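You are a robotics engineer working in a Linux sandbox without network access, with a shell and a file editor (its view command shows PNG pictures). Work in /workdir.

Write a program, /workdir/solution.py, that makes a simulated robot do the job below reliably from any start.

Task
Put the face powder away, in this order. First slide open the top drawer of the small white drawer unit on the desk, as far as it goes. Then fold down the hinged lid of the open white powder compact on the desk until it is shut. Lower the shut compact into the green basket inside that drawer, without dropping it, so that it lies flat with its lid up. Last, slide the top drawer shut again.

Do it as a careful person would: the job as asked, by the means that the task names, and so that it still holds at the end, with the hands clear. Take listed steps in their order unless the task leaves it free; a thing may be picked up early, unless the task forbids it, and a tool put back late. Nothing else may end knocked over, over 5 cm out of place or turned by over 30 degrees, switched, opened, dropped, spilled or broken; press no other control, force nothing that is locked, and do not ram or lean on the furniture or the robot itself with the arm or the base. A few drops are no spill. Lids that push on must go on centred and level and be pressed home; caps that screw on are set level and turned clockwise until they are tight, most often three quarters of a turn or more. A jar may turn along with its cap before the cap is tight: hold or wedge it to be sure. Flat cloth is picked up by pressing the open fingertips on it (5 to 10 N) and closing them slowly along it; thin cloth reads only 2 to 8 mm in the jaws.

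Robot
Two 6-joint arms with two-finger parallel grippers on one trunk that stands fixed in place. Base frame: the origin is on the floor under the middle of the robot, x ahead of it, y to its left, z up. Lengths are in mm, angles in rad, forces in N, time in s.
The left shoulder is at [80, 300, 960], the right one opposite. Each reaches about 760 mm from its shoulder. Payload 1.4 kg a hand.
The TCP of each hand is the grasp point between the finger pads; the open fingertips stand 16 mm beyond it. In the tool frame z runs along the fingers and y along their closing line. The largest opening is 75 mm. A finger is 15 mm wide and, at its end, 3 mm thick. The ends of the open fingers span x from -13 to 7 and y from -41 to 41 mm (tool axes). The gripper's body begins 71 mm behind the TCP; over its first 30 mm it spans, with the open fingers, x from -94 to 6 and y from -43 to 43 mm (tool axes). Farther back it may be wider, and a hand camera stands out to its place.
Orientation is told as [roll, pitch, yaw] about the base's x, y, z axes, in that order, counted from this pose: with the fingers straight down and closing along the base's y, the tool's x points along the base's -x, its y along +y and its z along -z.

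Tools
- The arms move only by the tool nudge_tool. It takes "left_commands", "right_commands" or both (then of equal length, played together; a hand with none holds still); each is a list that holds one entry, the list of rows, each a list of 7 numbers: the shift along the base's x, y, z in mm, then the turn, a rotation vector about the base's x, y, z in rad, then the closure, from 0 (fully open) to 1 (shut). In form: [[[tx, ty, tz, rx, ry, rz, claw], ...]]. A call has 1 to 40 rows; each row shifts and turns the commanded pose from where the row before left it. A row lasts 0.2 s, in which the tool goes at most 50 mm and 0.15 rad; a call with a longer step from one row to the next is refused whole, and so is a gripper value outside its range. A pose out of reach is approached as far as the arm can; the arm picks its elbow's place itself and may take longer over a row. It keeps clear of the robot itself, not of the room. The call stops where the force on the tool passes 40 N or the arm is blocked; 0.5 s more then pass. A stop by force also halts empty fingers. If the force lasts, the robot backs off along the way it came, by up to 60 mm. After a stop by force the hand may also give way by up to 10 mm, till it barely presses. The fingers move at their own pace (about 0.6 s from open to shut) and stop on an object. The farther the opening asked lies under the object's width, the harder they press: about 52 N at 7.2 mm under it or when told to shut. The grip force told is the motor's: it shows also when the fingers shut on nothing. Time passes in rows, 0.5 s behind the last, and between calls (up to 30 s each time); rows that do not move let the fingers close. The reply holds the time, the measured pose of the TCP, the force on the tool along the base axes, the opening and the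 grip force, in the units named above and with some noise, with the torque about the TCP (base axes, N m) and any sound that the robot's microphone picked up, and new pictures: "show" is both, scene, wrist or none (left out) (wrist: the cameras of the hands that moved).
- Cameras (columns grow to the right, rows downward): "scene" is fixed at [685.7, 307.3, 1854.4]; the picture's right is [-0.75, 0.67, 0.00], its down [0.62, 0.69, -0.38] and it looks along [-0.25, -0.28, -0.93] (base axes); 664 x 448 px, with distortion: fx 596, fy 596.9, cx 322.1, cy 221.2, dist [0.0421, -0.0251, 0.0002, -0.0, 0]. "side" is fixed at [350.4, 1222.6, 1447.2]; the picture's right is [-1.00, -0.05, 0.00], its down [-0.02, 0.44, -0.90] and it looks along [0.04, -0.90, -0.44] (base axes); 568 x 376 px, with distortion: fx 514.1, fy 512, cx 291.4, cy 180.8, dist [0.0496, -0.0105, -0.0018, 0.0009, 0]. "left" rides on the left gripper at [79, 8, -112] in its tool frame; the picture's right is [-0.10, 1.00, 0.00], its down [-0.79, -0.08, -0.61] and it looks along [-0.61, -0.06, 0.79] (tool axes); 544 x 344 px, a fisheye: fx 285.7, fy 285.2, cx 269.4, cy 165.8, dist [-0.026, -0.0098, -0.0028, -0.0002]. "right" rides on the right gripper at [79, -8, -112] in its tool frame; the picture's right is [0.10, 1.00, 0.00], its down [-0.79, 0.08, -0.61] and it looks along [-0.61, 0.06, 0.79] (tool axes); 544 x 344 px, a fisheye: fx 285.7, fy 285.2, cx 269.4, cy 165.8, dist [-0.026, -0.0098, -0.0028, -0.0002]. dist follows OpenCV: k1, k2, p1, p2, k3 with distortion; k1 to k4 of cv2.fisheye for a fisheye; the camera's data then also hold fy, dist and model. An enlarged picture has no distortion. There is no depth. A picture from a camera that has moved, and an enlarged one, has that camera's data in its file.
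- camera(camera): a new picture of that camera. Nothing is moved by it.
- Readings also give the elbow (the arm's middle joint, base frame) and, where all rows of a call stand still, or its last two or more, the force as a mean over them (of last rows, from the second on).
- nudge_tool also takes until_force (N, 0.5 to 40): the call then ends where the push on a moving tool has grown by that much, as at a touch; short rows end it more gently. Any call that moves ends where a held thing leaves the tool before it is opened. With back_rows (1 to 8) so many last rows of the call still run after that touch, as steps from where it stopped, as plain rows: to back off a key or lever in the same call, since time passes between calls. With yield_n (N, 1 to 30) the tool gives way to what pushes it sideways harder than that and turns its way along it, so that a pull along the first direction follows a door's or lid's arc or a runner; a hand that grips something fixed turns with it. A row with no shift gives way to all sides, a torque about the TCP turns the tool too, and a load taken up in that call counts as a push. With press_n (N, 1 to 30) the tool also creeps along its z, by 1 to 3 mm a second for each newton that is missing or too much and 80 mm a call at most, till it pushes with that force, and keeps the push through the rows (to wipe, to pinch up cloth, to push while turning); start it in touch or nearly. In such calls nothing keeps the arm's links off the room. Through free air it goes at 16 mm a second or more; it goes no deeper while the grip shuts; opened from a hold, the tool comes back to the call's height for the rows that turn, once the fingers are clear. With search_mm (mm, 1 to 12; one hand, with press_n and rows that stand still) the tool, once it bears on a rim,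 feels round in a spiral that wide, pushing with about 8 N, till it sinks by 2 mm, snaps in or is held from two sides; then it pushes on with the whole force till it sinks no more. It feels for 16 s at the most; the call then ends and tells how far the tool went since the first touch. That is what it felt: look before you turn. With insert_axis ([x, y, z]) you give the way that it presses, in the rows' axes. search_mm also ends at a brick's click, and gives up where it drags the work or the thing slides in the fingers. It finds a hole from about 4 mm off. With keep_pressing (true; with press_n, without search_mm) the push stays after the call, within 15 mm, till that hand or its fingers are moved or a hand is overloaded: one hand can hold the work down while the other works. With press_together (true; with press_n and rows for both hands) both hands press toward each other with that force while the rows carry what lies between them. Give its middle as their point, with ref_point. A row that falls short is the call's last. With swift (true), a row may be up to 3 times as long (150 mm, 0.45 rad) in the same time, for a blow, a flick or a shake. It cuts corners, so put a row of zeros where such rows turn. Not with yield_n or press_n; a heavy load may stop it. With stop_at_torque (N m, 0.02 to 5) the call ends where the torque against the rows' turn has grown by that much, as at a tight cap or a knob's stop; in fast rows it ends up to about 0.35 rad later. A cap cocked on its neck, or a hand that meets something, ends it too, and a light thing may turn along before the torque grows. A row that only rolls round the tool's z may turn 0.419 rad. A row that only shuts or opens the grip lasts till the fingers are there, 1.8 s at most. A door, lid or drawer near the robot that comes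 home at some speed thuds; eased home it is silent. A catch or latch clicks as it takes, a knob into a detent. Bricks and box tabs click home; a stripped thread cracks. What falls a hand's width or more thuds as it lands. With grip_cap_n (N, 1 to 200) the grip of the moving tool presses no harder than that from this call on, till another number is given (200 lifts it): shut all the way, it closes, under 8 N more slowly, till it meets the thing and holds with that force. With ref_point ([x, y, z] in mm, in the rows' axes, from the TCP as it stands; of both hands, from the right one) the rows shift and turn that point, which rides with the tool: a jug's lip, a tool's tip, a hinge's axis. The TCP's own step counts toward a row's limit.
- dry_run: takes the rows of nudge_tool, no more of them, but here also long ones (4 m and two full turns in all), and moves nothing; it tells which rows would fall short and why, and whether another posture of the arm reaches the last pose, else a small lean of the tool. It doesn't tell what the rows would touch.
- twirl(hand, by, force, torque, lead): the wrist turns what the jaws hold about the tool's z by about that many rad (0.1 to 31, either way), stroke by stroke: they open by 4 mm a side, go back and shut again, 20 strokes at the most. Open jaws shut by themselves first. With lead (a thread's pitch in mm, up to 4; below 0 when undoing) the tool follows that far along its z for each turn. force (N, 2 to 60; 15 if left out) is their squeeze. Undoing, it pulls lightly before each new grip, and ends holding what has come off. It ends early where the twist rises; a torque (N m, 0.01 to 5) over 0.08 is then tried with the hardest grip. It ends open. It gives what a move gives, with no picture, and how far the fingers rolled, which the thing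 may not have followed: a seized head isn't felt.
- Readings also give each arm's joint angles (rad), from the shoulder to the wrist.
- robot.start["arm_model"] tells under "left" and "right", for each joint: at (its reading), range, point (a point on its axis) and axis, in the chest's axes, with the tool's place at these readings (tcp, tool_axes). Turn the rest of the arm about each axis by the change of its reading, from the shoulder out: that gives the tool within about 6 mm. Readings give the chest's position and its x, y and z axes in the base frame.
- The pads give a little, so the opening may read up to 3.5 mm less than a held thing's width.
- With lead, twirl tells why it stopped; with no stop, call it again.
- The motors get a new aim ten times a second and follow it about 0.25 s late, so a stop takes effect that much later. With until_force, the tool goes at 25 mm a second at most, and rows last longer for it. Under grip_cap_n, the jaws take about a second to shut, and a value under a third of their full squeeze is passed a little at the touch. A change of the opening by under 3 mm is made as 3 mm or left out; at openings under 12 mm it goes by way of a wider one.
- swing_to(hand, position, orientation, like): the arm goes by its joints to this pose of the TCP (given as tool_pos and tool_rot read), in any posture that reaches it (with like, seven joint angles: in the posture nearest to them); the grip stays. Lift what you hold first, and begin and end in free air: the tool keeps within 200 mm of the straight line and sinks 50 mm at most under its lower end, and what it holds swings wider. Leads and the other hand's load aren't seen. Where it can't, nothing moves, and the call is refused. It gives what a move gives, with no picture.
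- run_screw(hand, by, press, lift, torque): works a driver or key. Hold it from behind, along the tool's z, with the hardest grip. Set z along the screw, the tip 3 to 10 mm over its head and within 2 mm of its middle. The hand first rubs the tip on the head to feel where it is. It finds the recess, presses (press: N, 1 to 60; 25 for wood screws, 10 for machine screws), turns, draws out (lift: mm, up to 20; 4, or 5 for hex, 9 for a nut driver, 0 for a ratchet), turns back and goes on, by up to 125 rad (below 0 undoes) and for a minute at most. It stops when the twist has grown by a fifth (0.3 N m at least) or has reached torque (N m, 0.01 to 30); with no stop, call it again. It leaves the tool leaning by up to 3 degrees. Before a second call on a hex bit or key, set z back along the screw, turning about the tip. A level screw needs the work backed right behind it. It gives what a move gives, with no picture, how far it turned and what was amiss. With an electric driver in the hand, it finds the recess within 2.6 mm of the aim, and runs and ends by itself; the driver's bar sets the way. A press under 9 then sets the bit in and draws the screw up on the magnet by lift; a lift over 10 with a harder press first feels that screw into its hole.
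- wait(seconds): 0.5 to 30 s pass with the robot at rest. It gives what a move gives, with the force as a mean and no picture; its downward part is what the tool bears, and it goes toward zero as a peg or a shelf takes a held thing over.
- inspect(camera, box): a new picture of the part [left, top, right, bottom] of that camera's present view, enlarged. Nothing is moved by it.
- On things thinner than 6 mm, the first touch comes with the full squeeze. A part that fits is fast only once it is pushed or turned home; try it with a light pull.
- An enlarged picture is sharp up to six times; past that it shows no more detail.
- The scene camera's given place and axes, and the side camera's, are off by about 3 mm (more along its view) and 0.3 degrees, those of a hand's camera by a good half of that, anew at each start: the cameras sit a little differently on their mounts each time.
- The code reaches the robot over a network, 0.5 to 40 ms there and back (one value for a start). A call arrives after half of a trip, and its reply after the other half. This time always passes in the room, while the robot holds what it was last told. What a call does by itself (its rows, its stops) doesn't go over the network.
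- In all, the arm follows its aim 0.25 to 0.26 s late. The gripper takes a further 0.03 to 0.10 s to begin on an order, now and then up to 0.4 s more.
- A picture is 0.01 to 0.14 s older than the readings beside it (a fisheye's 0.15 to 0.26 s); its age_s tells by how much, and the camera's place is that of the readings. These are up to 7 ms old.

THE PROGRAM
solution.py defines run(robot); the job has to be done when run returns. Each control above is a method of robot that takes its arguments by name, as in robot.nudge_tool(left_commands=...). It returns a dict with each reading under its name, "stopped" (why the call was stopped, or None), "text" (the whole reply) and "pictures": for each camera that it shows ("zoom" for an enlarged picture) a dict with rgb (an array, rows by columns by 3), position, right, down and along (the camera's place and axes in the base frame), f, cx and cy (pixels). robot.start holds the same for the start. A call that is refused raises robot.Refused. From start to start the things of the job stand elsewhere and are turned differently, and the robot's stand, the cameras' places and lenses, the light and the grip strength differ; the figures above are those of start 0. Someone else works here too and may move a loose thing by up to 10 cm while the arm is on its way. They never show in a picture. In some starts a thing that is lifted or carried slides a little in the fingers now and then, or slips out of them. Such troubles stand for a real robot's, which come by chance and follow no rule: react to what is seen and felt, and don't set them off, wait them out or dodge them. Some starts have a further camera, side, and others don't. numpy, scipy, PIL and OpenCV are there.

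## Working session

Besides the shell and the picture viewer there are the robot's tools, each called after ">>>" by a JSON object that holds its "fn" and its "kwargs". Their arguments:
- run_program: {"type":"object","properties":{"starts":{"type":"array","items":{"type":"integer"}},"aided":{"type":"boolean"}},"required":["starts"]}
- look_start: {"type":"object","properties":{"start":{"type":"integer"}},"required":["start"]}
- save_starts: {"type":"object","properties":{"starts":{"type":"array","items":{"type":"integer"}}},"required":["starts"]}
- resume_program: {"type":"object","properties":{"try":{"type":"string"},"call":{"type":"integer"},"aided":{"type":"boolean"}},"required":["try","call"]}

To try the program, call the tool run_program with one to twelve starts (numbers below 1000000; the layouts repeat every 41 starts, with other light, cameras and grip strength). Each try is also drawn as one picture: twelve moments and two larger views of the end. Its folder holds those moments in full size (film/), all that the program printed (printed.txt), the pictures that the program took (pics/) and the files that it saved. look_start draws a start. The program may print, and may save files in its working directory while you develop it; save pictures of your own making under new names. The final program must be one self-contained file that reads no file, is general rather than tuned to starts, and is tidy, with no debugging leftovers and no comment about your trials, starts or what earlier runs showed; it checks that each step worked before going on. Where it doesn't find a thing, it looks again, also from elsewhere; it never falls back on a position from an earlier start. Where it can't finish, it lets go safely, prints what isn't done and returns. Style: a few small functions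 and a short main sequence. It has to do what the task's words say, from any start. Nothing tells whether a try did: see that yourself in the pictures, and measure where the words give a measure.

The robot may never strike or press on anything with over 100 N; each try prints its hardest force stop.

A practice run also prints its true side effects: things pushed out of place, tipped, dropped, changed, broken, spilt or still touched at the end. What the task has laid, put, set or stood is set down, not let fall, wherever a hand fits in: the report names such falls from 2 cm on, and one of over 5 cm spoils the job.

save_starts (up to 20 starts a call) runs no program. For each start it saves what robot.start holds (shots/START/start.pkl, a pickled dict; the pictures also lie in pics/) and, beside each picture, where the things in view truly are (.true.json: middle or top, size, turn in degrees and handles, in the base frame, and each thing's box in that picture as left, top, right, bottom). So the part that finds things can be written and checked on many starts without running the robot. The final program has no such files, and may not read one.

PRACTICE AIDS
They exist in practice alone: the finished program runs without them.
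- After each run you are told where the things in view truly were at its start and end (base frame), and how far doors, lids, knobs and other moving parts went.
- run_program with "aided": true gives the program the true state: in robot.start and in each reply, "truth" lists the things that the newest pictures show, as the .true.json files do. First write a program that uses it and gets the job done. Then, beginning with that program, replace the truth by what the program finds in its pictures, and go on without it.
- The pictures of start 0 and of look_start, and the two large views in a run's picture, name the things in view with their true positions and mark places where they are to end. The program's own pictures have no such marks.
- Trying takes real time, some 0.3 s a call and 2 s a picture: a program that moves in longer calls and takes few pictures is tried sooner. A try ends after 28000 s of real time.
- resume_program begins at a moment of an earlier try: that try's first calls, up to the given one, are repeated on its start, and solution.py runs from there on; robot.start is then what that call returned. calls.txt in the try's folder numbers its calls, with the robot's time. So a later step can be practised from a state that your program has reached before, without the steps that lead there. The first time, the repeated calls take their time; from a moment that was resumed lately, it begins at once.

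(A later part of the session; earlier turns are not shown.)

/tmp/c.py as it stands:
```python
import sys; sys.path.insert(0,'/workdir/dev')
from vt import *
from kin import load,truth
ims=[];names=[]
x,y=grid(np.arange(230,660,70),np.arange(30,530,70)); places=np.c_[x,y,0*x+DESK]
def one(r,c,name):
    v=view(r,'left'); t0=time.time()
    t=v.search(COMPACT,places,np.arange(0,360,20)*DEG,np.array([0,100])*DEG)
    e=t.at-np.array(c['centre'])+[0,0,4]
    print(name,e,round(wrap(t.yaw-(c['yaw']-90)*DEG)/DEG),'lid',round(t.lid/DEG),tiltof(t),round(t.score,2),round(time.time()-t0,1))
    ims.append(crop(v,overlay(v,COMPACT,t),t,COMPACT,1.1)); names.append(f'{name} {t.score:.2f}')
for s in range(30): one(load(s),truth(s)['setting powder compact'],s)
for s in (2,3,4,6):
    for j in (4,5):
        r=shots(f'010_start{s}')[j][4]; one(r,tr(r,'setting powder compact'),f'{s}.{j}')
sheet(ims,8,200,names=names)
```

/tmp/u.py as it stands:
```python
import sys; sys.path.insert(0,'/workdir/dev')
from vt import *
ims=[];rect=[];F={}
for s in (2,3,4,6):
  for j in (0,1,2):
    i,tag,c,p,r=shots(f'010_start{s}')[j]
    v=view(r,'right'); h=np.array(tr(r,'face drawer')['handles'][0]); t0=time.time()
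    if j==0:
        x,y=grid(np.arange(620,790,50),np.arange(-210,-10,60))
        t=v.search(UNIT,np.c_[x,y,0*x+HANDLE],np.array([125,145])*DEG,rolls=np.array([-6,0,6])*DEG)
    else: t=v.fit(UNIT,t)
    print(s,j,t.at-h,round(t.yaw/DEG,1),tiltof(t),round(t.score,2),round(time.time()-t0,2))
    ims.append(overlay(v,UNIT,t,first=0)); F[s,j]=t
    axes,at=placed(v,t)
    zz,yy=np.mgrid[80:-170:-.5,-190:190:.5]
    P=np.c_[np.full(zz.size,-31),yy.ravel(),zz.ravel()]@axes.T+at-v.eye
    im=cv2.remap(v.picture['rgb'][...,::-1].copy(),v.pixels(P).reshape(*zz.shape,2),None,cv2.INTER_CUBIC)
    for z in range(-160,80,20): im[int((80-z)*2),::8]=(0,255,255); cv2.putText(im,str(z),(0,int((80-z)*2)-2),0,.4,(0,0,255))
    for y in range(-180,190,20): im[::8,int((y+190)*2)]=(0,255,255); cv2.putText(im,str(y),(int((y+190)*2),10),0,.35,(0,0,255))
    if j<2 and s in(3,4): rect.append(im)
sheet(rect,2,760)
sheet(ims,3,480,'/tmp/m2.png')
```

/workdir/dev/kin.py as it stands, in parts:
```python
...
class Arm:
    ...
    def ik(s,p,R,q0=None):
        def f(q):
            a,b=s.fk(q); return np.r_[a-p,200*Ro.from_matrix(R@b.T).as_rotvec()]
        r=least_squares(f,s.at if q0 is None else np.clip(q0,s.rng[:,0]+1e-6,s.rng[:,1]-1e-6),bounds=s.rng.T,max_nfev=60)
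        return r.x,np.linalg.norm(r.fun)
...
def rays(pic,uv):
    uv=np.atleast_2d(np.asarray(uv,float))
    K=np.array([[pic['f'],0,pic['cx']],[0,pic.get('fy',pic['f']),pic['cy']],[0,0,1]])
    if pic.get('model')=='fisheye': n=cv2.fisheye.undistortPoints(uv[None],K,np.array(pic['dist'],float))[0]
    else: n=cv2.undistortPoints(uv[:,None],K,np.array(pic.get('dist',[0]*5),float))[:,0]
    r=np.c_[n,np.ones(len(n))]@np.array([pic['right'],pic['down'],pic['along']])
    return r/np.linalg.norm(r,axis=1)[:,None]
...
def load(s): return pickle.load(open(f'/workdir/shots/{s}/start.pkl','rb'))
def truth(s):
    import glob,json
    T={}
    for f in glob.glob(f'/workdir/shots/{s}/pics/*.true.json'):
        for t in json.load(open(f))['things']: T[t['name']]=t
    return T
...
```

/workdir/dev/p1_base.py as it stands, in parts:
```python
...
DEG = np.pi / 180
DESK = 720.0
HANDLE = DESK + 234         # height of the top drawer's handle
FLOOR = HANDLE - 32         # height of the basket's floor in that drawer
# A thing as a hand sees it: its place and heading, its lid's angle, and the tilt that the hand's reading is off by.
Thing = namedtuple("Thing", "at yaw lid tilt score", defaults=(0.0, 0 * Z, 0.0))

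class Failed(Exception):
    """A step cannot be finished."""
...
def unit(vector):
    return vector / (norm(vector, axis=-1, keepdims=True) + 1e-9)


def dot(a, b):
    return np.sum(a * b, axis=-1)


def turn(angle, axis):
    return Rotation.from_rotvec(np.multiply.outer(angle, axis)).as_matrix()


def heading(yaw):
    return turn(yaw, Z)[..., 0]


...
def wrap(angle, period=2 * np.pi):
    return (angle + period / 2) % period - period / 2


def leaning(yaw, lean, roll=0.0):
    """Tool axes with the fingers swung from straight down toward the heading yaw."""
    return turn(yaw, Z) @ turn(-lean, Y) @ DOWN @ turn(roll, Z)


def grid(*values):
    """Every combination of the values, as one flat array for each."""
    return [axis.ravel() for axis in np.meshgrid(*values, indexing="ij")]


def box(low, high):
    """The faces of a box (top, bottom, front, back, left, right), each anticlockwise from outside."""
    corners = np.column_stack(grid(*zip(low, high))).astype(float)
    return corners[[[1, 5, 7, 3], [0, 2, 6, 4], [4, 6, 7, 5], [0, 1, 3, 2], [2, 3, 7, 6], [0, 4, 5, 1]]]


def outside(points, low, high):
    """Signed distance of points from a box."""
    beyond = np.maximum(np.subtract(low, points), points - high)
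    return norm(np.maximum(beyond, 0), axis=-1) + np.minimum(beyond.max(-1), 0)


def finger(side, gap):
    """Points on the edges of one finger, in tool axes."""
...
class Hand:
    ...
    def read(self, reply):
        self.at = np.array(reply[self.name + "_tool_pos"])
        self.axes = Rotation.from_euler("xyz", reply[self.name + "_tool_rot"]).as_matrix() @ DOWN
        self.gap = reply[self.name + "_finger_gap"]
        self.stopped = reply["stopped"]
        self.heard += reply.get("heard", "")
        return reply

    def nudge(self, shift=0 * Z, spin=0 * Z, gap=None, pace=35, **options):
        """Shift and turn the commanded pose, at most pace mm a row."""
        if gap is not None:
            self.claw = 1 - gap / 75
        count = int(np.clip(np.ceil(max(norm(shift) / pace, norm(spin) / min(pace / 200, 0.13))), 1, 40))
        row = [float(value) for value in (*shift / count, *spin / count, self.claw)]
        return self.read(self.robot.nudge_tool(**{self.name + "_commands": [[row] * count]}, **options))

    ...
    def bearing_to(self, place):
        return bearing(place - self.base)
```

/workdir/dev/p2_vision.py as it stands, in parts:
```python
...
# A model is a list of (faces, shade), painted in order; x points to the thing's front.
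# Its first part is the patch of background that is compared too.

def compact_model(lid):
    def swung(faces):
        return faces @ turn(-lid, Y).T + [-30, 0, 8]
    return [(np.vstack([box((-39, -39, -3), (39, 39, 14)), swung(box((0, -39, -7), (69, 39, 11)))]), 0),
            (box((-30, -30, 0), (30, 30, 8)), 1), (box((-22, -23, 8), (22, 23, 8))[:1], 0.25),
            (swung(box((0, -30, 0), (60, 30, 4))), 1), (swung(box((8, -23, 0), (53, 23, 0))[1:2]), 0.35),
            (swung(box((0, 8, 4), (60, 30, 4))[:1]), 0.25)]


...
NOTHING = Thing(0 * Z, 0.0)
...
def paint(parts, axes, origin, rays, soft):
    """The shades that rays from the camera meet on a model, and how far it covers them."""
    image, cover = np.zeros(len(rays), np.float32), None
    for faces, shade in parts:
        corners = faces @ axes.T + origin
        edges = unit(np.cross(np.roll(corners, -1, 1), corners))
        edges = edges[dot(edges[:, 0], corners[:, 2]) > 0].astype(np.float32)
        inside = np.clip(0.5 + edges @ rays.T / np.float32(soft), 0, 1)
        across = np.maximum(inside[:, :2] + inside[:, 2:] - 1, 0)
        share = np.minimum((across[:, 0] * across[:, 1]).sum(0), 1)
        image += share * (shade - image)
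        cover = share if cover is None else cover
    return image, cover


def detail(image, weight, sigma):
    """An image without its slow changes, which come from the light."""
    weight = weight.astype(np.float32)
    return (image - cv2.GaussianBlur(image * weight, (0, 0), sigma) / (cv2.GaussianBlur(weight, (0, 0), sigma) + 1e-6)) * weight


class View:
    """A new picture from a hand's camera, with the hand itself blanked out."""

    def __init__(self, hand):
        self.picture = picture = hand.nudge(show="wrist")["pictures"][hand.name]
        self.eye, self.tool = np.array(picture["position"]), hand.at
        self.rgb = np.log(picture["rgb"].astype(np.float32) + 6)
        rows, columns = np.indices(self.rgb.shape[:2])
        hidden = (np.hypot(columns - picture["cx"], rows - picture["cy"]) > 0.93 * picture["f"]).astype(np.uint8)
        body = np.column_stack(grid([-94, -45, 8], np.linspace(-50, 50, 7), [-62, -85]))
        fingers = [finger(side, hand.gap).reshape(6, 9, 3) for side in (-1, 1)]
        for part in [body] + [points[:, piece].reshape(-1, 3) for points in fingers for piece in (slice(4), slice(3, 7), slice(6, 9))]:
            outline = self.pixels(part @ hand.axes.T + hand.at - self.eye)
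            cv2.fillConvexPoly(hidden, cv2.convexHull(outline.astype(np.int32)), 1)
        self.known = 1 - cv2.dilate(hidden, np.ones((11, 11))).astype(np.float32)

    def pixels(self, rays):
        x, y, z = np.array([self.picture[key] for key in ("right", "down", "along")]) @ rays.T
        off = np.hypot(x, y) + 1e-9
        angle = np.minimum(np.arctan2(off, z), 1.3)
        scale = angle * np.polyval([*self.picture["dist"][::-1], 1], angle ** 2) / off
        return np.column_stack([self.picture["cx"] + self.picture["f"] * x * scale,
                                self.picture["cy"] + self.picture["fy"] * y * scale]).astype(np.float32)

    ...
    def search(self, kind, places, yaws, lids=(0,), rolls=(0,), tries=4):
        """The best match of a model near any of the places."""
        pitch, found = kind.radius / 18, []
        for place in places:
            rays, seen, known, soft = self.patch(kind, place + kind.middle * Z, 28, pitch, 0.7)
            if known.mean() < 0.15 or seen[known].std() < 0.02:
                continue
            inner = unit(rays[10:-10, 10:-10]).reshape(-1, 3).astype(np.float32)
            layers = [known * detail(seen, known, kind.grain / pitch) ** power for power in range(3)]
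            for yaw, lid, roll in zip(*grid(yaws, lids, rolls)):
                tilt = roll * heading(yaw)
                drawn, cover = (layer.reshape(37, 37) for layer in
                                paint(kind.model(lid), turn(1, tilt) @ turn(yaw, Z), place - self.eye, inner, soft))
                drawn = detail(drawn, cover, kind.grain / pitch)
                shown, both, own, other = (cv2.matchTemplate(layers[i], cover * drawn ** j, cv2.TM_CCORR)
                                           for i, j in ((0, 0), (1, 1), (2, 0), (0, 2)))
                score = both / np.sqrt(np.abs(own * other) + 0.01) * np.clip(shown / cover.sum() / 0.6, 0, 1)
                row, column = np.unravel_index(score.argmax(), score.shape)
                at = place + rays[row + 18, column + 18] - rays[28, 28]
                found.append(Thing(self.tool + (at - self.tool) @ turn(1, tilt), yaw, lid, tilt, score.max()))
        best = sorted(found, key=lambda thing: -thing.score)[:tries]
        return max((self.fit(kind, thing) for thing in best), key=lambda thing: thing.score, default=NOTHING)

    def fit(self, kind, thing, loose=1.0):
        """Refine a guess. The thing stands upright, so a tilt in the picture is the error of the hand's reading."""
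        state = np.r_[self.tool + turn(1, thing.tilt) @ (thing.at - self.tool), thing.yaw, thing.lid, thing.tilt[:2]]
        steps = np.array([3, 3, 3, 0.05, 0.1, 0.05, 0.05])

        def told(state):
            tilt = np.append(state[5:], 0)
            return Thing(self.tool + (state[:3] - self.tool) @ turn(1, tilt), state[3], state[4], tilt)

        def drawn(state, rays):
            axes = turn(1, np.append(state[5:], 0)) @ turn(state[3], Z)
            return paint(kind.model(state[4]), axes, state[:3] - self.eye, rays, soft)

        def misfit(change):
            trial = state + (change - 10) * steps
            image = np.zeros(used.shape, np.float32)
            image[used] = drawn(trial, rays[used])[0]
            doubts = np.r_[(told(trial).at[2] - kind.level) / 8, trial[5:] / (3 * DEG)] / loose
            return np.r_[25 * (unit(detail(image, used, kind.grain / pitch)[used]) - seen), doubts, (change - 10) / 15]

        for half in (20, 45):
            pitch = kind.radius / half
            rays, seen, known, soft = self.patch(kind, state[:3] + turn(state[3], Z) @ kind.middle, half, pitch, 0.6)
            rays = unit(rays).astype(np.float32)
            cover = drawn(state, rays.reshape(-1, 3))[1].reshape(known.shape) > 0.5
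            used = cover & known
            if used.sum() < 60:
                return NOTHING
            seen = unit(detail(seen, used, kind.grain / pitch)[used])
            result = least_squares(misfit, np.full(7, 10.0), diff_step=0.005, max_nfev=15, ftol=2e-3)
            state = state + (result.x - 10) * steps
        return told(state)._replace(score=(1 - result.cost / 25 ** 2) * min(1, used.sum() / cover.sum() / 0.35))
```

View /tmp/m.png

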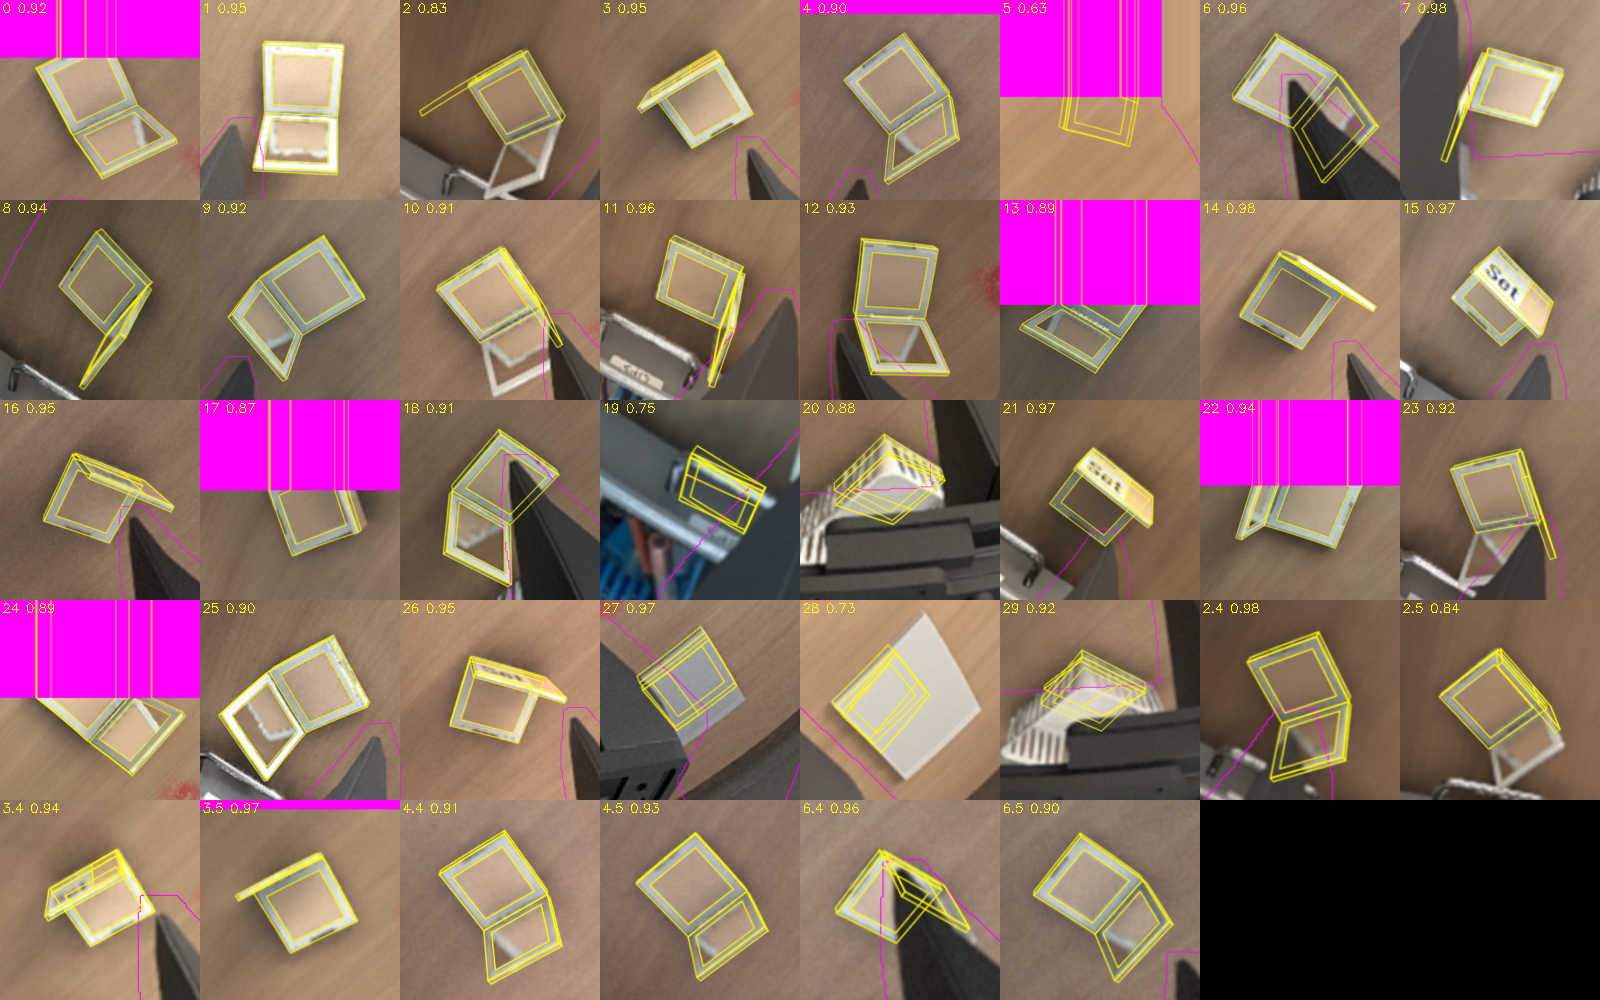

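```bash
cd /workdir; python3 - <<'E'
s=open('dev/p1_base.py').read()
s=s.replace('"at yaw lid tilt score", defaults=(0.0, 0 * Z, 0.0))','"at yaw lid tilt score evidence", defaults=(0.0, 0 * Z, 0.0, 0.0))')
open('dev/p1_base.py','w').write(s)
s=open('dev/p2_vision.py').read()
s=s.replace("""(swung(box((8, -23, 0), (53, 23, 0))[1:2]), 0.35),
""","""(swung(box((8, -23, 0), (53, 23, 0))[1:2]), 0.3),
            (swung(box((9, -19, 0), (48, 19, 0))[1:2]), None),
""")
s=s.replace("""        image += share * (shade - image)
        cover = share if cover is None else cover
""","""        if shade is None:
            cover *= 1 - share
        else:
            image += share * (shade - image)
            cover = share if cover is None else cover
""")
s=s.replace("# Its first part is the patch of background that is compared too.","# Its first part outlines what is compared; a part without a shade (a mirror) is left out.")
s=s.replace("""            if known.mean() < 0.15 or seen[known].std() < 0.02:
                continue
""","""            seen = detail(seen, known, kind.grain / pitch)
            if seen[14:-14, 14:-14].max() < 0.04:
                continue
""")
s=s.replace("layers = [known * detail(seen, known, kind.grain / pitch) ** power for power in range(3)]","layers = [known * seen ** power for power in range(3)]")
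s=s.replace("""                shown, both, own, other = (cv2.matchTemplate(layers[i], cover * drawn ** j, cv2.TM_CCORR)
                                           for i, j in ((0, 0), (1, 1), (2, 0), (0, 2)))
                score = both / np.sqrt(np.abs(own * other) + 0.01) * np.clip(shown / cover.sum() / 0.6, 0, 1)
                row, column = np.unravel_index(score.argmax(), score.shape)
""","""                both, in_seen, in_drawn = (cv2.matchTemplate(layers[i], cover * drawn ** (2 - i), cv2.TM_CCORR)
                                           for i in (1, 2, 0))
                evidence = (np.maximum(both, 0) ** 2 / (np.abs(in_seen * in_drawn) + 0.02)) ** 2 * in_drawn
                row, column = np.unravel_index(evidence.argmax(), evidence.shape)
""")
s=s.replace("""yaw, lid, tilt, score.max()))
        best = sorted(found, key=lambda thing: -thing.score)[:tries]
        return max((self.fit(kind, thing) for thing in best), key=lambda thing: thing.score, default=NOTHING)
""","""yaw, lid, tilt, 0, evidence.max()))
        best = []
        for thing in sorted(found, key=lambda thing: -thing.evidence):
            if len(best) < tries and not any(alike(thing, other, 30) for other in best):
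                best.append(thing)
        return max((self.fit(kind, thing) for thing in best), key=lambda thing: thing.evidence, default=NOTHING)
""")
s=s.replace("tries=4","tries=6")
s=s.replace("""        def misfit(change):
            trial = state + (change - 10) * steps
            image = np.zeros(used.shape, np.float32)
            image[used] = drawn(trial, rays[used])[0]
""","""        def pattern(state):
            image = np.zeros(used.shape, np.float32)
            image[used] = drawn(state, rays[used])[0]
            return detail(image, used, kind.grain / pitch)[used]

        def misfit(change):
            trial = state + (change - 10) * steps
""")
s=s.replace("25 * (unit(detail(image, used, kind.grain / pitch)[used]) - seen)","25 * (unit(pattern(trial)) - seen)")
s=s.replace("""        return told(state)._replace(score=(1 - result.cost / 25 ** 2) * min(1, used.sum() / cover.sum() / 0.35))
""","""        score = max(0, 1 - result.cost / 25 ** 2)
        return told(state)._replace(score=score, evidence=score ** 4 * norm(pattern(state) * pitch) ** 2)
""")
s=s.replace("""            cover = drawn(state, rays.reshape(-1, 3))[1].reshape(known.shape) > 0.5
            used = cover & known
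""","""            used = known & (drawn(state, rays.reshape(-1, 3))[1].reshape(known.shape) > 0.5)
""")
s=s.replace("class View:",'''def alike(one, other, within):
    return (norm(one.at - other.at) < within and abs(wrap(one.yaw - other.yaw)) < within * DEG
            and abs(one.lid - other.lid) < 45 * DEG)


class View:''')
open('dev/p2_vision.py','w').write(s)
E
sed -i 's/round(t.score,2),/round(t.score,2),round(t.evidence),/' /tmp/c.py /tmp/u.py; python3 /tmp/u.py; python3 /tmp/c.py
```

```text
2 0 [-2.8  7.3  4.5] 132.2 [3.2 1.4] 0.79 1020 1.29
2 1 [-4.3  3.  -3.4] 134.2 [ 1.8 -0.2] 0.78 767 0.15
2 2 [ 1.2 -0.8 -1.2] 136.4 [2.4 0.5] 0.8 612 0.17
3 0 [-17.2   3.4  11.4] 135.6 [ 6.7 -3.1] 0.79 1079 1.23
3 1 [-14.5  -0.1  18.1] 135.0 [ 7.  -2.6] 0.77 723 0.14
3 2 [-14.2  -4.3  16.7] 135.9 [ 6.1 -3.1] 0.7 346 0.14
4 0 [6.1 6.6 1.1] 135.6 [0.6 1.6] 0.82 1258 1.33
4 1 [ 0.5  1.6 -5.7] 135.5 [-0.3  0.4] 0.77 824 0.14
4 2 [ 5.6 -2.7 -4.1] 137.4 [0.1 0.8] 0.79 570 0.1
6 0 [-14.7   5.5  11.2] 131.8 [1.  0.1] 0.73 733 1.3
6 1 [-12.4   2.    9.6] 134.5 [ 0.5 -1. ] 0.81 972 0.11
6 2 [-9.8  2.1  8.5] 135.0 [-0.3 -2. ] 0.72 340 0.13
0 [-5.1 -1.9  3.6] 1 lid 101 [-0.8 -1.5] 0.95 684 3.4
1 [3.4 0.5 3.6] 6 lid 99 [0.1 1.8] 0.97 843 3.0
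2 [10.9 -0.5  2.8] 4 lid 101 [0.6 1.1] 0.89 570 2.8
3 [6.7 5.  5.8] -2 lid 104 [-2.   1.7] 0.95 533 3.7
4 [-2.9  0.3  0.3] -1 lid 101 [ 2.  -0.1] 0.94 726 3.7
5 [ 51.7 197.5  -0.4] 55 lid 1 [-1.1  1.1] 0.63 60 2.5
6 [0.9 1.9 6.2] -2 lid 100 [-2.7  3. ] 0.96 594 2.7
7 [0.9 3.3 3.3] 0 lid 99 [-2.5 -1.8] 0.98 506 2.5
8 [-4.  -3.1  5.4] 1 lid 102 [0.7 1.4] 0.95 622 3.7
9 [-0.1 -2.9  1.5] 1 lid 97 [1.4 0.2] 0.95 803 3.5
10 [ 4.3 -0.5 -0.5] 0 lid 100 [-0.6  5.9] 0.95 703 3.0
11 [ 3.3 -0.7  8.3] 4 lid 102 [3.3 3.7] 0.97 554 2.9
12 [-3.1  0.8 -2. ] 0 lid 102 [ 0.5 -1. ] 0.97 721 2.9
13 [-1.4  1.6  3.1] -1 lid 101 [-0.6 -0.8] 0.94 382 3.7
14 [ 3.5  3.2 -5.4] 4 lid 101 [-0.6  0.5] 0.98 689 3.0
15 [-5.7 -3.2  3.6] -2 lid 100 [2.4 2.7] 0.97 536 3.4
16 [ 5.6 -2.  -3.8] -1 lid 101 [0.4 2.6] 0.95 550 3.4
17 [  5.2 -16.1  -4.3] 88 lid 131 [ 4.  -0.8] 0.88 251 4.0
18 [-4.   3.  -4.1] 2 lid 100 [2.1 3.3] 0.96 611 3.6
19 [152.  141.3   8.1] -100 lid -4 [ 0.1 -3.1] 0.95 157 2.8
20 [12.8 -3.5  2.9] 0 lid 105 [1.  0.4] 0.96 574 3.2
21 [ 1.9 -8.6  1.7] -3 lid 104 [2.3 1.3] 0.97 509 3.0
22 [-4.4 -2.3 -0.2] -2 lid 98 [-0.9 -0.2] 0.96 455 3.6
23 [-6.1 -5.9  4.5] -2 lid 101 [2.  2.3] 0.93 522 3.0
24 [-2.8 -2.3  0.5] 2 lid 100 [ 1.2 -0.2] 0.93 422 3.3
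25 [-1.2 -3.2  4.9] 0 lid 100 [1.3 0. ] 0.93 770 3.4
26 [ 5.5 -7.2 -4.9] -6 lid 102 [0.5 0.8] 0.95 549 3.6
27 [ 0.5 -5.5  0.4] 0 lid 101 [ 3.3 -1.2] 0.96 687 3.4
28 [-2.2  1.   0.9] 2 lid 100 [-1.5 -1.5] 0.91 277 3.5
29 [-5.4 -7.9  2.2] 1 lid 103 [ 2.2 -1.5] 0.94 695 3.2
2.4 [11.8  9.9  3.1] 4 lid 99 [-0.2  2.6] 0.98 610 2.9
2.5 [-8.8 -0.9  5.3] 5 lid 101 [1.4 0. ] 0.91 613 2.8
3.4 [10.4 -1.1  9.4] -2 lid 102 [-1.   1.3] 0.94 429 3.1
3.5 [7.2 7.5 7.8] -2 lid 103 [-1.3  1.1] 0.97 599 3.4
4.4 [-1.7  0.4  0.9] -1 lid 100 [1.4 0.6] 0.94 720 3.1
4.5 [-2.7 -0.8  2. ] -1 lid 100 [1.7 0.2] 0.95 700 3.0
6.4 [ 1.7 -3.5  1.7] 88 lid 93 [-0.9  2.2] 0.96 281 2.5
6.5 [-4.6 -0.4  3.9] -2 lid 100 [-1.2  1.7] 0.94 698 2.5
```

```bash
cd /workdir; python3 - <<'E'
s=open('dev/p2_vision.py').read()
a=s.index('    def __init__(self, hand):'); b=s.index('    def pixels(')
s=s[:a]+'''    def __init__(self, hand, screens=()):
        self.picture = picture = hand.nudge(show="wrist")["pictures"][hand.name]
        self.eye, self.tool = np.array(picture["position"]), hand.at
        self.rgb = np.log(picture["rgb"].astype(np.float32) + 6)
        rows, columns = np.indices(self.rgb.shape[:2])
        hidden = (np.hypot(columns - picture["cx"], rows - picture["cy"]) > 0.93 * picture["f"]).astype(np.uint8)
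        parts = [np.column_stack(grid([-94, -45, 4], np.linspace(-50, 50, 7), [-66, -85]))]
        parts += [finger(side, hand.gap).reshape(6, 9, 3)[:, first:first + 4].reshape(-1, 3)
                  for side in (-1, 1) for first in (0, 3, 6)]
        for points in [part @ hand.axes.T + hand.at for part in parts] + list(screens):
            cv2.fillConvexPoly(hidden, cv2.convexHull(self.pixels(points - self.eye).astype(np.int32)), 1)
        self.known = 1 - cv2.dilate(hidden, np.ones((11, 11))).astype(np.float32)

'''+s[b:]
s=s.replace("def fit(self, kind, thing, loose=1.0)","def fit(self, kind, thing)").replace("(3 * DEG)] / loose","(3 * DEG)]")
open('dev/p2_vision.py','w').write(s)
E
cat > dev/p3_plan.py <<'E'
from p2_vision import *
# ---------------------------------------------------------------- planning the left arm's poses
# These functions take arrays of tool poses: at (n, 3) and axes (n, 3, 3).

HAND_BALLS = np.array([[x, y, -86, 17] for x in (-85, -45, -5) for y in (-35, 35)]
                      + [[-44, 0, -120, 33], [-44, 0, -160, 33], [20, 4, -116, 9], [50, 6, -117, 9], [86, 9, -121, 19]])


def carried(points, at, axes):
    return at[:, None] + points @ axes.swapaxes(1, 2)


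def seen_from(thing, points):
    """Points in a thing's own level frame; heights stay as they are."""
    return (points - thing.at * [1, 1, 0]) @ turn(thing.yaw, Z)


def posture(hand, at, axes):
    """How far the joints are from their limits (as mm), and balls (x, y, z, radius) that enclose hand and forearm."""
    wrist = at + axes @ [-44, 0, -166.7]
    radial = unit((wrist - hand.base) * [1, 1, 0])
    side = np.cross(Z, radial)
    link = unit(axes[..., 2] - dot(axes[..., 2], side)[:, None] * side)
    front, joint, shoulder = np.cross(link, side), wrist - 73.8 * link, hand.base + 20 * radial
    reach = norm(joint - shoulder, axis=1)
    pitch = np.arctan2(joint[:, 2] - shoulder[:, 2], dot(joint - shoulder, radial))
    bend = np.arccos(np.minimum(reach / 516, 1))
    elbow = shoulder + 264 * (np.cos(pitch + bend)[:, None] * radial + np.sin(pitch + bend)[:, None] * Z)
    flex = pitch - bend - np.arctan2(link[:, 2], dot(link, radial)) - 13.8 * DEG
    roll = np.arccos(np.clip(-dot(axes[..., 0], front), -1, 1))
    spare = np.min([516 - reach, reach - 100, 250 * (88 * DEG - abs(flex)), 150 * (118 * DEG - roll),
                    250 * (pitch + bend + 28 * DEG), 250 * (0.95 - abs(dot(axes[..., 2], side)))], axis=0)
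    arm = np.stack([wrist + 50 * front] + [joint + share * (elbow - joint) for share in (0, 0.25, 0.5, 0.75)], axis=1)
    centres = np.concatenate([carried(HAND_BALLS[:, :3], at, axes), arm], axis=1)
    return spare, centres, np.r_[HAND_BALLS[:, 3], 40, 40, 32, 32, 32]


def room(hand, at, axes, drawer, gap=40):
    """The least distance of the arm from its limits, the desk, the open drawers and the robot's trunk."""
    spare, centres, radii = posture(hand, at, axes)
    over_desk = (centres[..., 2] - radii).min(1) - DESK
    tips = carried(np.vstack([finger(-1, gap), finger(1, gap)])[::2], at, axes)
    points, radii = np.concatenate([centres, tips], axis=1), np.r_[radii, np.zeros(tips.shape[1])]
    local = seen_from(drawer, points)
    clear = np.min([outside(local, (-700, -145, 0), (-22, 145, HANDLE + 33)),
                    outside(local, (-30, -50, 0), (4, 50, HANDLE + 5)),
                    outside(local, (-700, 165, 0), (-130, 400, HANDLE + 110)),
                    outside(points - hand.base, (-200, -800, -160), (110, 132, -97))], axis=0)
    return np.min([spare + 10, over_desk, (clear - radii).min(1)], axis=0)


def cheapest(cost, space, wanted=30):
    """The index of the best candidate, given what each costs and how much room it leaves."""
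    best = np.argmin(cost + np.maximum(wanted - space, 0) ** 2 / 8)
    if space[best] < -5:
        raise Failed("the arm has no room to work there")
    return best


def between(start, end, shares):
    spin = Rotation.from_matrix(end[1] @ start[1].T).as_rotvec()
    return start[0] + np.outer(shares, end[0] - start[0]), turn(shares, spin) @ start[1]


def travel(hand, at, axes, drawer, **options):
    """Move through free air: straight if that is clear, else by a point in front of the drawer."""
    start, end = (hand.at, hand.axes), (at, axes)
    ahead = work_spot(drawer) * [1, 1, 0]
    places = [ahead + (DESK + height) * Z for height in (170, 250, 330)]
    places += [pose[0] * [1, 1, 0] + out * heading(drawer.yaw) + max(at[2], hand.at[2]) * Z
               for pose in (start, end) for out in (0, 70)]
    stances = [hand.axes, axes, leaning(0, 15 * DEG), leaning(-20 * DEG, 45 * DEG)]
    routes = [[end]] + [[(place, stance), end] for place in places for stance in stances]
    spaces, lengths = [], []
    for route in routes:
        legs = [between(a, b, np.linspace(0.1, 0.9, 7)) for a, b in zip([start] + route, route)]
        spaces.append(room(hand, *map(np.concatenate, zip(*legs)), drawer, hand.gap).min())
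        lengths.append(sum(norm(b[0] - a[0]) + 100 * norm(b[1] - a[1]) for a, b in zip([start] + route, route)))
    for pose in routes[cheapest(np.array(lengths) / 20, np.array(spaces))]:
        hand.go(*pose, **options)


def work_spot(drawer):
    """The place on the desk in front of the drawer where the arm has room on all sides."""
    return (drawer.at + turn(drawer.yaw, Z) @ [185, -140, 0]) * [1, 1, 0] + DESK * Z


def look_at(hand, target, distance, drawer, screens=()):
    """Bring the camera to where it sees a place from as steeply above as it can."""
    swing, lean, roll, aside, far = grid(np.array([-20, 0, 20]) * DEG, np.arange(0, 61, 10) * DEG,
                                         np.arange(-100, 101, 25) * DEG, [-0.5, 0, 0.5], np.array([0.85, 1, 1.15]))
    axes = leaning(hand.bearing_to(target) + swing, lean, roll)
    sight = unit(np.column_stack([np.full_like(aside, -0.38), aside, np.full_like(aside, 0.92)]))
    at = target - dot(axes, ([79, 8, -112] + sight * (far * distance)[:, None])[:, None])
    slant = np.arccos(-dot(axes[:, 2], sight)) / DEG
    cost = np.maximum(slant, 15) + 60 * abs(far - 1) + 12 * abs(aside) + 5 * norm(axes - hand.axes, axis=(1, 2))
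    best = cheapest(cost, room(hand, at, axes, drawer, 75), 40)
    travel(hand, at[best], axes[best], drawer, gap=75)
    return View(hand, screens)


def lid_pose(hinge, yaw, lid, side, lean, reach=48):
    """The tool pose that pinches the lid by its faces, reach mm from the hinge."""
    frame = turn(yaw, Z) @ turn(-lid, Y)
    pinch = turn(side * 90 * DEG, X) @ turn(-90 * DEG, Y) @ turn(-lean, Y)
    return hinge + frame @ [reach, 0, 2], frame @ pinch


def hinge_of(compact):
    return compact.at + turn(compact.yaw, Z) @ [-30, 0, 8]


def plan_pinch(hand, compact, drawer):
    """Choose the way round and the leans for pinching the lid: (lid angle, side, lean)."""
    lid, side, lean = grid(np.arange(60, 121, 5) * DEG, [-1, 1], np.arange(-15, 46, 5) * DEG)
    axes = lid_pose(0, compact.yaw, lid, side, lean)[1]
    at = np.tile(lid_pose(hinge_of(compact), compact.yaw, compact.lid, 1, 0)[0], (len(lid), 1))
    space = np.minimum(room(hand, at, axes, drawer), room(hand, at - 55 * axes[..., 2], axes, drawer))
    best = cheapest((0.7 * abs(lid - compact.lid + 5 * DEG) + 0.5 * abs(lean)) / DEG, space)
    return lid[best], side[best], lean[best]


def plan_carry(hand, compact, drawer, lid, side, lean):
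    """Tool poses that bring the pinched compact to the work spot, turn it to face the robot and fold its lid."""
    share = np.linspace(0, 1, 7)
    facing = hand.bearing_to(work_spot(drawer)) + np.pi
    start = hinge_of(compact)
    end = hinge_of(Thing(work_spot(drawer) + (compact.at[2] - DESK) * Z, facing))
    hinges = start + np.outer(np.minimum(1.5 * share, 1), end - start) + 14 * Z
    lids = lid + np.minimum(3 * share, 1) * (min(lid, compact.lid) - lid)
    swing = wrap(facing - compact.yaw)
    ways = [compact.yaw + total * share ** late for total in (swing, swing - np.copysign(2 * np.pi, swing)) for late in (1, 2, 3)]
    paths = [lid_pose(hinges, yaws, lids, side, lean) for yaws in ways]
    carry = paths[cheapest(np.array([np.ptp(yaws) for yaws in ways]), np.array([room(hand, *path, drawer, 4)[1:].min() for path in paths]))]
    return carry, lid_pose(end, facing, np.linspace(lids[-1], 35 * DEG, 4), side, lean)


def grasp_height(lean):
    """How far the TCP stands over the fingertips' lowest corner."""
    return 16 * np.cos(lean) + 7 * np.sin(lean)


def from_wall(points, half, corner, top, thick):
    """Distance of points from the wall of an open box with rounded corners."""
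    beyond = abs(points[..., :2]) - half + corner
    across = abs(norm(np.maximum(beyond, 0), axis=-1) + np.minimum(beyond.max(-1), 0) - corner) - thick
    above = points[..., 2] - top
    return np.hypot(np.maximum(across, 0), np.maximum(above, 0)) + np.minimum(np.maximum(across, above), 0)


def room_in_basket(hand, at, axes, basket, drawer):
    """The least distance of the arm from its limits and from the walls of basket and drawer."""
    spare, centres, radii = posture(hand, at, axes)
    tips = carried(np.vstack([finger(side, 66).reshape(6, 9, 3)[[1, 5], 1:] for side in (-1, 1)]).reshape(-1, 3), at, axes)
    local = seen_from(basket, tips)
    taper = np.clip((basket.at[2] + 54 - local[..., 2:]) / 6, 0, 9)
    in_basket = from_wall(local, [61, 78] - taper, 16, basket.at[2] + 54, 2).min(1)
    local = seen_from(drawer, np.concatenate([centres, tips], axis=1)) + [228, 0, 0]
    in_drawer = from_wall(local, [200, 137], 20, basket.at[2] + 64, 6) - np.r_[radii, np.zeros(tips.shape[1])]
    return np.min([spare + 2, in_basket + 4, in_drawer.min(1)], axis=0)


def plan_landing(hand, basket, drawer, leans, level=None):
    """Where the compact is set down: (TCP, heading, lean). level is the lean at which it is held level."""
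    yaw, lean, x, y = grid(hand.bearing_to(basket.at) + np.arange(-40, 41, 5) * DEG, leans,
                           np.arange(-24, 25, 4), np.arange(-40, 41, 5))
    middle = basket.at + np.column_stack([x, y, 0 * x]) @ turn(basket.yaw, Z).T
    spread = 32 * (abs(np.cos(yaw - basket.yaw)) + abs(np.sin(yaw - basket.yaw)))
    on_floor = np.minimum(52 - abs(x), 67 - abs(y)) - spread
    yaw, lean, middle, on_floor = (values[on_floor > 3] for values in (yaw, lean, middle, on_floor))
    at = middle - 7 * heading(yaw) + np.outer(grasp_height(lean), Z)
    space = np.minimum(room_in_basket(hand, at, leaning(yaw, lean), basket, drawer), on_floor + 3)
    best = cheapest(0.1 * abs(lean - (level or 30 * DEG)) / DEG * (3 if level else 1), space, 22)
    return at[best], yaw[best], lean[best], space[best]


def plan_descent(hand, at, yaw, lean):
    """Tool poses straight down to the landing; higher up the hand has to lean more to reach."""
    path = []
    for rise in (80, 45, 20):
        leans = lean + np.arange(0, 31, 2) * DEG
        spare = posture(hand, np.tile(at + rise * Z, (len(leans), 1)), leaning(yaw, leans))[0]
        path.append((at + rise * Z, leaning(yaw, leans[np.argmax(np.minimum(spare, 4 + rise / 8))])))
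    return path + [(at, leaning(yaw, lean))]
E
cat > /tmp/p.py <<'E'
import sys,time; sys.path.insert(0,'/workdir/dev')
from p3_plan import *
import p3_plan
from kin import load,truth,Arm
np.set_printoptions(precision=0,suppress=True,linewidth=170)
class Sim(Hand):
    def __init__(s,S): s.base=np.array([60,300,960.]); s.at=np.array([300,450,1000.]); s.axes=leaning(0,0); s.gap=75; s.arm=Arm(S,'left'); s.q=None; s.n=0; s.bad=[]; s.name='left'
    def go(s,at,axes,**k):
        for p,R in zip(*between((s.at,s.axes),(at,axes),np.array([.33,.66,1]))):
            s.q,e=s.arm.ik(p,R,s.q)
            if e>2: s.bad.append((s.tag,round(e)))
        s.at,s.axes=at,axes; s.n+=1
p3_plan.View=lambda *a:None
for s in range(30):
    T=truth(s); H=Sim(load(s)); out=heading(135*DEG)
    D=Thing(np.array(T['face drawer']['handles'][0])+320*out,135*DEG)
    c=T['setting powder compact']; C=Thing(np.array(c['centre'])-4*Z,(c['yaw']-90)*DEG,100*DEG)
    o=f'{s:2d}'
    try:
        if 'green basket' in T:
            g=T['green basket']; B=Thing((np.array(g['centre'])+320*out)*[1,1,0]+FLOOR*Z,g['yaw']*DEG)
            H.tag='bl'; look_at(H,D.at-130*out,260,D); cam=H.at+H.axes@[79,8,-112]; o+=f' bl{seen_from(D,cam)}'
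        H.tag='ov'; look_at(H,work_spot(D)-60*heading(90*DEG),400,D)
        H.tag='cl'; look_at(H,C.at,300,D); o+=f' cl{H.at+H.axes@[79,8,-112]-C.at}'
        lid,side,lean=plan_pinch(H,C,D); at=lid_pose(hinge_of(C),C.yaw,C.lid,1,0)[0]; axes=lid_pose(0,C.yaw,lid,side,lean)[1]
        o+=f' pinch {lid/DEG:.0f} {side} {lean/DEG:.0f} r{room(H,at[None],axes[None],D)[0]:.0f}'
        H.tag='tp'; n=H.n; travel(H,at-55*axes[:,2],axes,D); o+=f' n{H.n-n}'; H.go(at,axes)
        carry,fold=plan_carry(H,C,D,lid,side,lean); o+=f' carry r{room(H,*carry,D,4).min():.0f} fold r{room(H,*fold,D,4).min():.0f}'
        H.tag='carry'
        for p in zip(*carry): H.go(*p)
        H.tag='fold'
        for p in zip(*fold): H.go(*p)
        H.go(H.at-55*H.axes[:,2],H.axes)
        H.tag='l2'; look_at(H,work_spot(D),260,D)
        if 'green basket' in T:
            t0=time.time(); at,yaw,lean,sp=plan_landing(H,B,D,np.arange(18,47,3)*DEG); path=plan_descent(H,at,yaw,lean)
            o+=f' land {yaw/DEG:.0f} {lean/DEG:.0f} r{sp:.0f} {time.time()-t0:.1f}s hov{np.degrees(np.arccos(-path[0][1][2,2])):.0f}'
            H.go(work_spot(D)+120*Z,leaning(0,lean)); H.tag='hov'; n=H.n; travel(H,*path[0],D); o+=f' n{H.n-n}'; H.tag='desc'
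            for p in path: H.go(*p)
    except Failed as e: o+=f' FAILED {H.tag}'
    print(o,H.bad)
E
python3 /tmp/p.py
```

```text
 0 bl[ -45.   61. 1192.] cl[  1. -78. 290.] pinch 95 -1 0 r83 n1 carry r83 fold r3 land -41 24 r12 0.1s hov36 n2 []
 1 bl[ -68.   85. 1192.] cl[-27. -73. 290.] pinch 95 -1 0 r45 n1 carry r49 fold r31 land -37 36 r3 0.1s hov48 n2 []
 2 cl[-134.  -23.  267.] pinch 65 -1 -5 r13 n1 carry r10 fold r35 []
 3 bl[ -62.   80. 1192.] cl[-14. -76. 290.] pinch 95 -1 0 r114 n1 carry r90 fold r6 land -44 30 r22 0.1s hov36 n2 []
 4 bl[ -62.   80. 1192.] cl[-31. -71. 290.] pinch 95 1 0 r56 n1 carry r55 fold r4 land -52 36 r6 0.1s hov48 n2 []
 5 cl[-114.    3.  277.] pinch 95 -1 0 r35 n1 carry r39 fold r3 []
 6 bl[ -32.  -37. 1192.] cl[ -7.  77. 290.] pinch 95 1 0 r44 n1 carry r45 fold r41 land -40 39 r5 0.1s hov51 n2 []
 7 bl[ -32.  -37. 1192.] cl[-108.  125.  250.] pinch 75 -1 40 r16 n2 carry r28 fold r31 land -48 42 r5 0.1s hov54 n2 []
 8 bl[ -62.   80. 1192.] cl[-105.  -50.  277.] pinch 95 1 40 r29 n1 carry r34 fold r27 land -61 36 r6 0.1s hov46 n2 [('fold', 4), ('fold', 13)]
 9 bl[ -62.   80. 1192.] cl[-24. -74. 290.] pinch 95 -1 0 r67 n1 carry r71 fold r6 land -42 24 r9 0.1s hov36 n2 []
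10 bl[ -28.   93. 1174.] cl[-16. -76. 290.] pinch 95 -1 0 r38 n1 carry r38 fold r41 land -28 39 r6 0.1s hov49 n2 []
11 bl[ -68.   85. 1192.] cl[-133.  -30.  267.] pinch 105 1 45 r16 n2 carry r20 fold r26 land -44 24 r10 0.1s hov36 n2 [('fold', 7), ('fold', 15)]
12 bl[ -45.   61. 1192.] cl[  2. -78. 290.] pinch 95 -1 0 r82 n1 carry r84 fold r3 land -65 33 r15 0.1s hov43 n2 []
13 bl[ -62.   80. 1192.] cl[-32. -71. 290.] pinch 95 -1 0 r105 n1 carry r90 fold r6 land -54 33 r15 0.1s hov41 n2 []
14 bl[ -68.   85. 1192.] cl[-15. -76. 290.] pinch 95 1 0 r121 n1 carry r71 fold r35 land -64 39 r6 0.1s hov53 n2 []
15 bl[ -62.   80. 1192.] cl[-83. -32. 286.] pinch 95 1 0 r72 n1 carry r63 fold r4 land -39 27 r8 0.1s hov39 n2 []
16 bl[ -68.   85. 1192.] cl[-13. -77. 290.] pinch 95 1 0 r121 n1 carry r71 fold r35 land -43 33 r4 0.1s hov45 n2 []
17 bl[ -62.   80. 1192.] cl[-46. -63. 290.] pinch 95 1 0 r51 n1 carry r60 fold r4 land -53 33 r19 0.1s hov43 n2 []
18 bl[ -78.   91. 1192.] cl[-11. -77. 290.] pinch 95 -1 5 r37 n1 carry r41 fold r31 land -33 30 r7 0.1s hov42 n2 []
19 bl[ -32.  -37. 1192.] cl[ -9. 116. 277.] pinch 95 -1 40 r33 n1 carry r37 fold r31 land -35 33 r17 0.1s hov43 n2 []
20 bl[ -68.   85. 1192.] cl[-64. -62. 286.] pinch 95 -1 0 r38 n2 carry r34 fold r31 land -61 39 r11 0.1s hov51 n2 []
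21 bl[ -45.   61. 1192.] cl[-126.  -51.  267.] pinch 95 1 0 r44 n1 carry r40 fold r11 land -37 24 r11 0.1s hov36 n2 []
22 bl[ -45.   61. 1192.] cl[-19. -75. 290.] pinch 95 -1 0 r35 n1 carry r37 fold r3 land -36 30 r21 0.1s hov30 n2 []
23 bl[ -32.  -37. 1192.] cl[  6. 116. 277.] pinch 60 -1 0 r23 n2 carry r41 fold r41 land -58 42 r9 0.1s hov54 n2 []
24 bl[ -45.   61. 1192.] cl[  7. -77. 290.] pinch 95 -1 0 r43 n1 carry r43 fold r3 land -31 21 r10 0.1s hov31 n2 []
25 bl[ -68.   85. 1192.] cl[-94. -68. 277.] pinch 75 -1 45 r22 n1 carry r33 fold r25 land -36 33 r19 0.1s hov41 n2 [('fold', 7), ('fold', 15)]
26 bl[ -28.   93. 1174.] cl[-18. -76. 290.] pinch 95 -1 0 r44 n2 carry r45 fold r41 land -44 36 r12 0.1s hov46 n2 []
27 bl[ -28.   93. 1174.] cl[-35. -69. 290.] pinch 95 1 0 r113 n1 carry r53 fold r41 land -44 36 r12 0.1s hov46 n2 []
28 bl[ -62.   80. 1192.] cl[-21. -75. 290.] pinch 95 -1 0 r55 n1 carry r64 fold r6 land -34 30 r22 0.1s hov38 n2 []
29 bl[ -28.   93. 1174.] cl[-28. -72. 290.] pinch 95 1 0 r101 n1 carry r53 fold r41 land -49 42 r5 0.1s hov54 n2 []
```

```bash
cd /workdir; cat > /tmp/w.py <<'E'
import sys; sys.path.insert(0,'/workdir/dev')
from p3_plan import *
from kin import load,truth,Arm
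np.set_printoptions(precision=0,suppress=True,linewidth=170)
out=heading(135*DEG); seen=set()
for s in range(30):
    T=truth(s); D=Thing(np.array(T['face drawer']['handles'][0])+320*out,135*DEG)
    w=T.get('white basket')
    if not w: continue
    W=Thing(np.array(w['centre']),w['yaw']*DEG)
    res=[]
    for r,u in ((400,170),(400,150),(420,150),(390,185)):
        a=np.arange(-30,60,.5)*DEG; P=np.array([60,300,720])+r*heading(a); P=P[np.argmin(abs(seen_from(D,P)[:,0]-u))]
        res.append(f"{P[:2]} {outside(seen_from(W,P)*[1,1,0],(-62,-80,-1),(62,80,1)):.0f}")
    print(s,D.at[:2],'white',W.at[:2],seen_from(D,W.at)[:2],'old',round(outside(seen_from(W,work_spot(D))*[1,1,0],(-62,-80,-1),(62,80,1))),*res)
class H: base=np.array([60,300,960.])
A=Arm(load(0),'left')
for r in (345,370,400,430):
  for side,lean in ((1,0),(1,40)):
    at,ax=lid_pose(np.array([60+r+30,300,728.]),np.pi,np.array([95,60,45,35])*DEG,side,lean*DEG)
    sp,c,ra=posture(H,at,ax)
    print(r,lean,sp,(outside(c-H.base,(-200,-800,-160),(110,132,-97))-ra).min(1),[ (np.degrees(A.ik(p,R)[0]).round(),round(A.ik(p,R)[1])) for p,R in zip(at[-1:],ax[-1:])])
E
python3 /tmp/w.py
```

```text
0 [436. 130.] white [629. 361.] [  26. -300.] old 124 [451. 387.] 80 [455. 363.] 73 [472. 380.] 57 [438. 394.] 93
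5 [436. 130.] white [629. 361.] [  26. -300.] old 124 [451. 387.] 80 [455. 363.] 73 [472. 380.] 57 [438. 394.] 93
12 [436. 130.] white [629. 361.] [  26. -300.] old 124 [451. 387.] 80 [455. 363.] 73 [472. 380.] 57 [438. 394.] 93
21 [436. 130.] white [629. 361.] [  26. -300.] old 124 [451. 387.] 80 [455. 363.] 73 [472. 380.] 57 [438. 394.] 93
24 [436. 130.] white [629. 361.] [  26. -300.] old 124 [451. 387.] 80 [455. 363.] 73 [472. 380.] 57 [438. 394.] 93
345 0 [90. 94. 59. 37.] [227. 129.  55.   6.] [(array([ 12.,  48., 162., -84., 100., -83.]), 0)]
345 40 [38. 24. 22. 23.] [225. 135.  74.  27.] [(array([ -19.,   43.,  157.,  -61.,   36., -109.]), 0)]
370 0 [89. 93. 84. 63.] [252. 148.  73.  25.] [(array([ 11.,  46., 157., -77.,  99., -84.]), 0)]
370 40 [40. 28. 27. 30.] [250. 160.  91.  45.] [(array([ -17.,   43.,  152.,  -58.,   37., -107.]), 0)]
400 0 [73. 91. 90. 88.] [259. 173.  98.  52.] [(array([ 10.,  45., 151., -70.,  98., -84.]), 0)]
400 40 [42. 33. 33. 36.] [253. 186. 115.  70.] [(array([ -15.,   44.,  145.,  -54.,   38., -104.]), 0)]
430 0 [44. 89. 88. 87.] [257. 198. 124.  80.] [(array([  9.,  45., 144., -63.,  97., -85.]), 0)]
430 40 [33. 36. 37. 40.] [250. 211. 140.  97.] [(array([ -14.,   45.,  139.,  -50.,   39., -103.]), 0)]
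```

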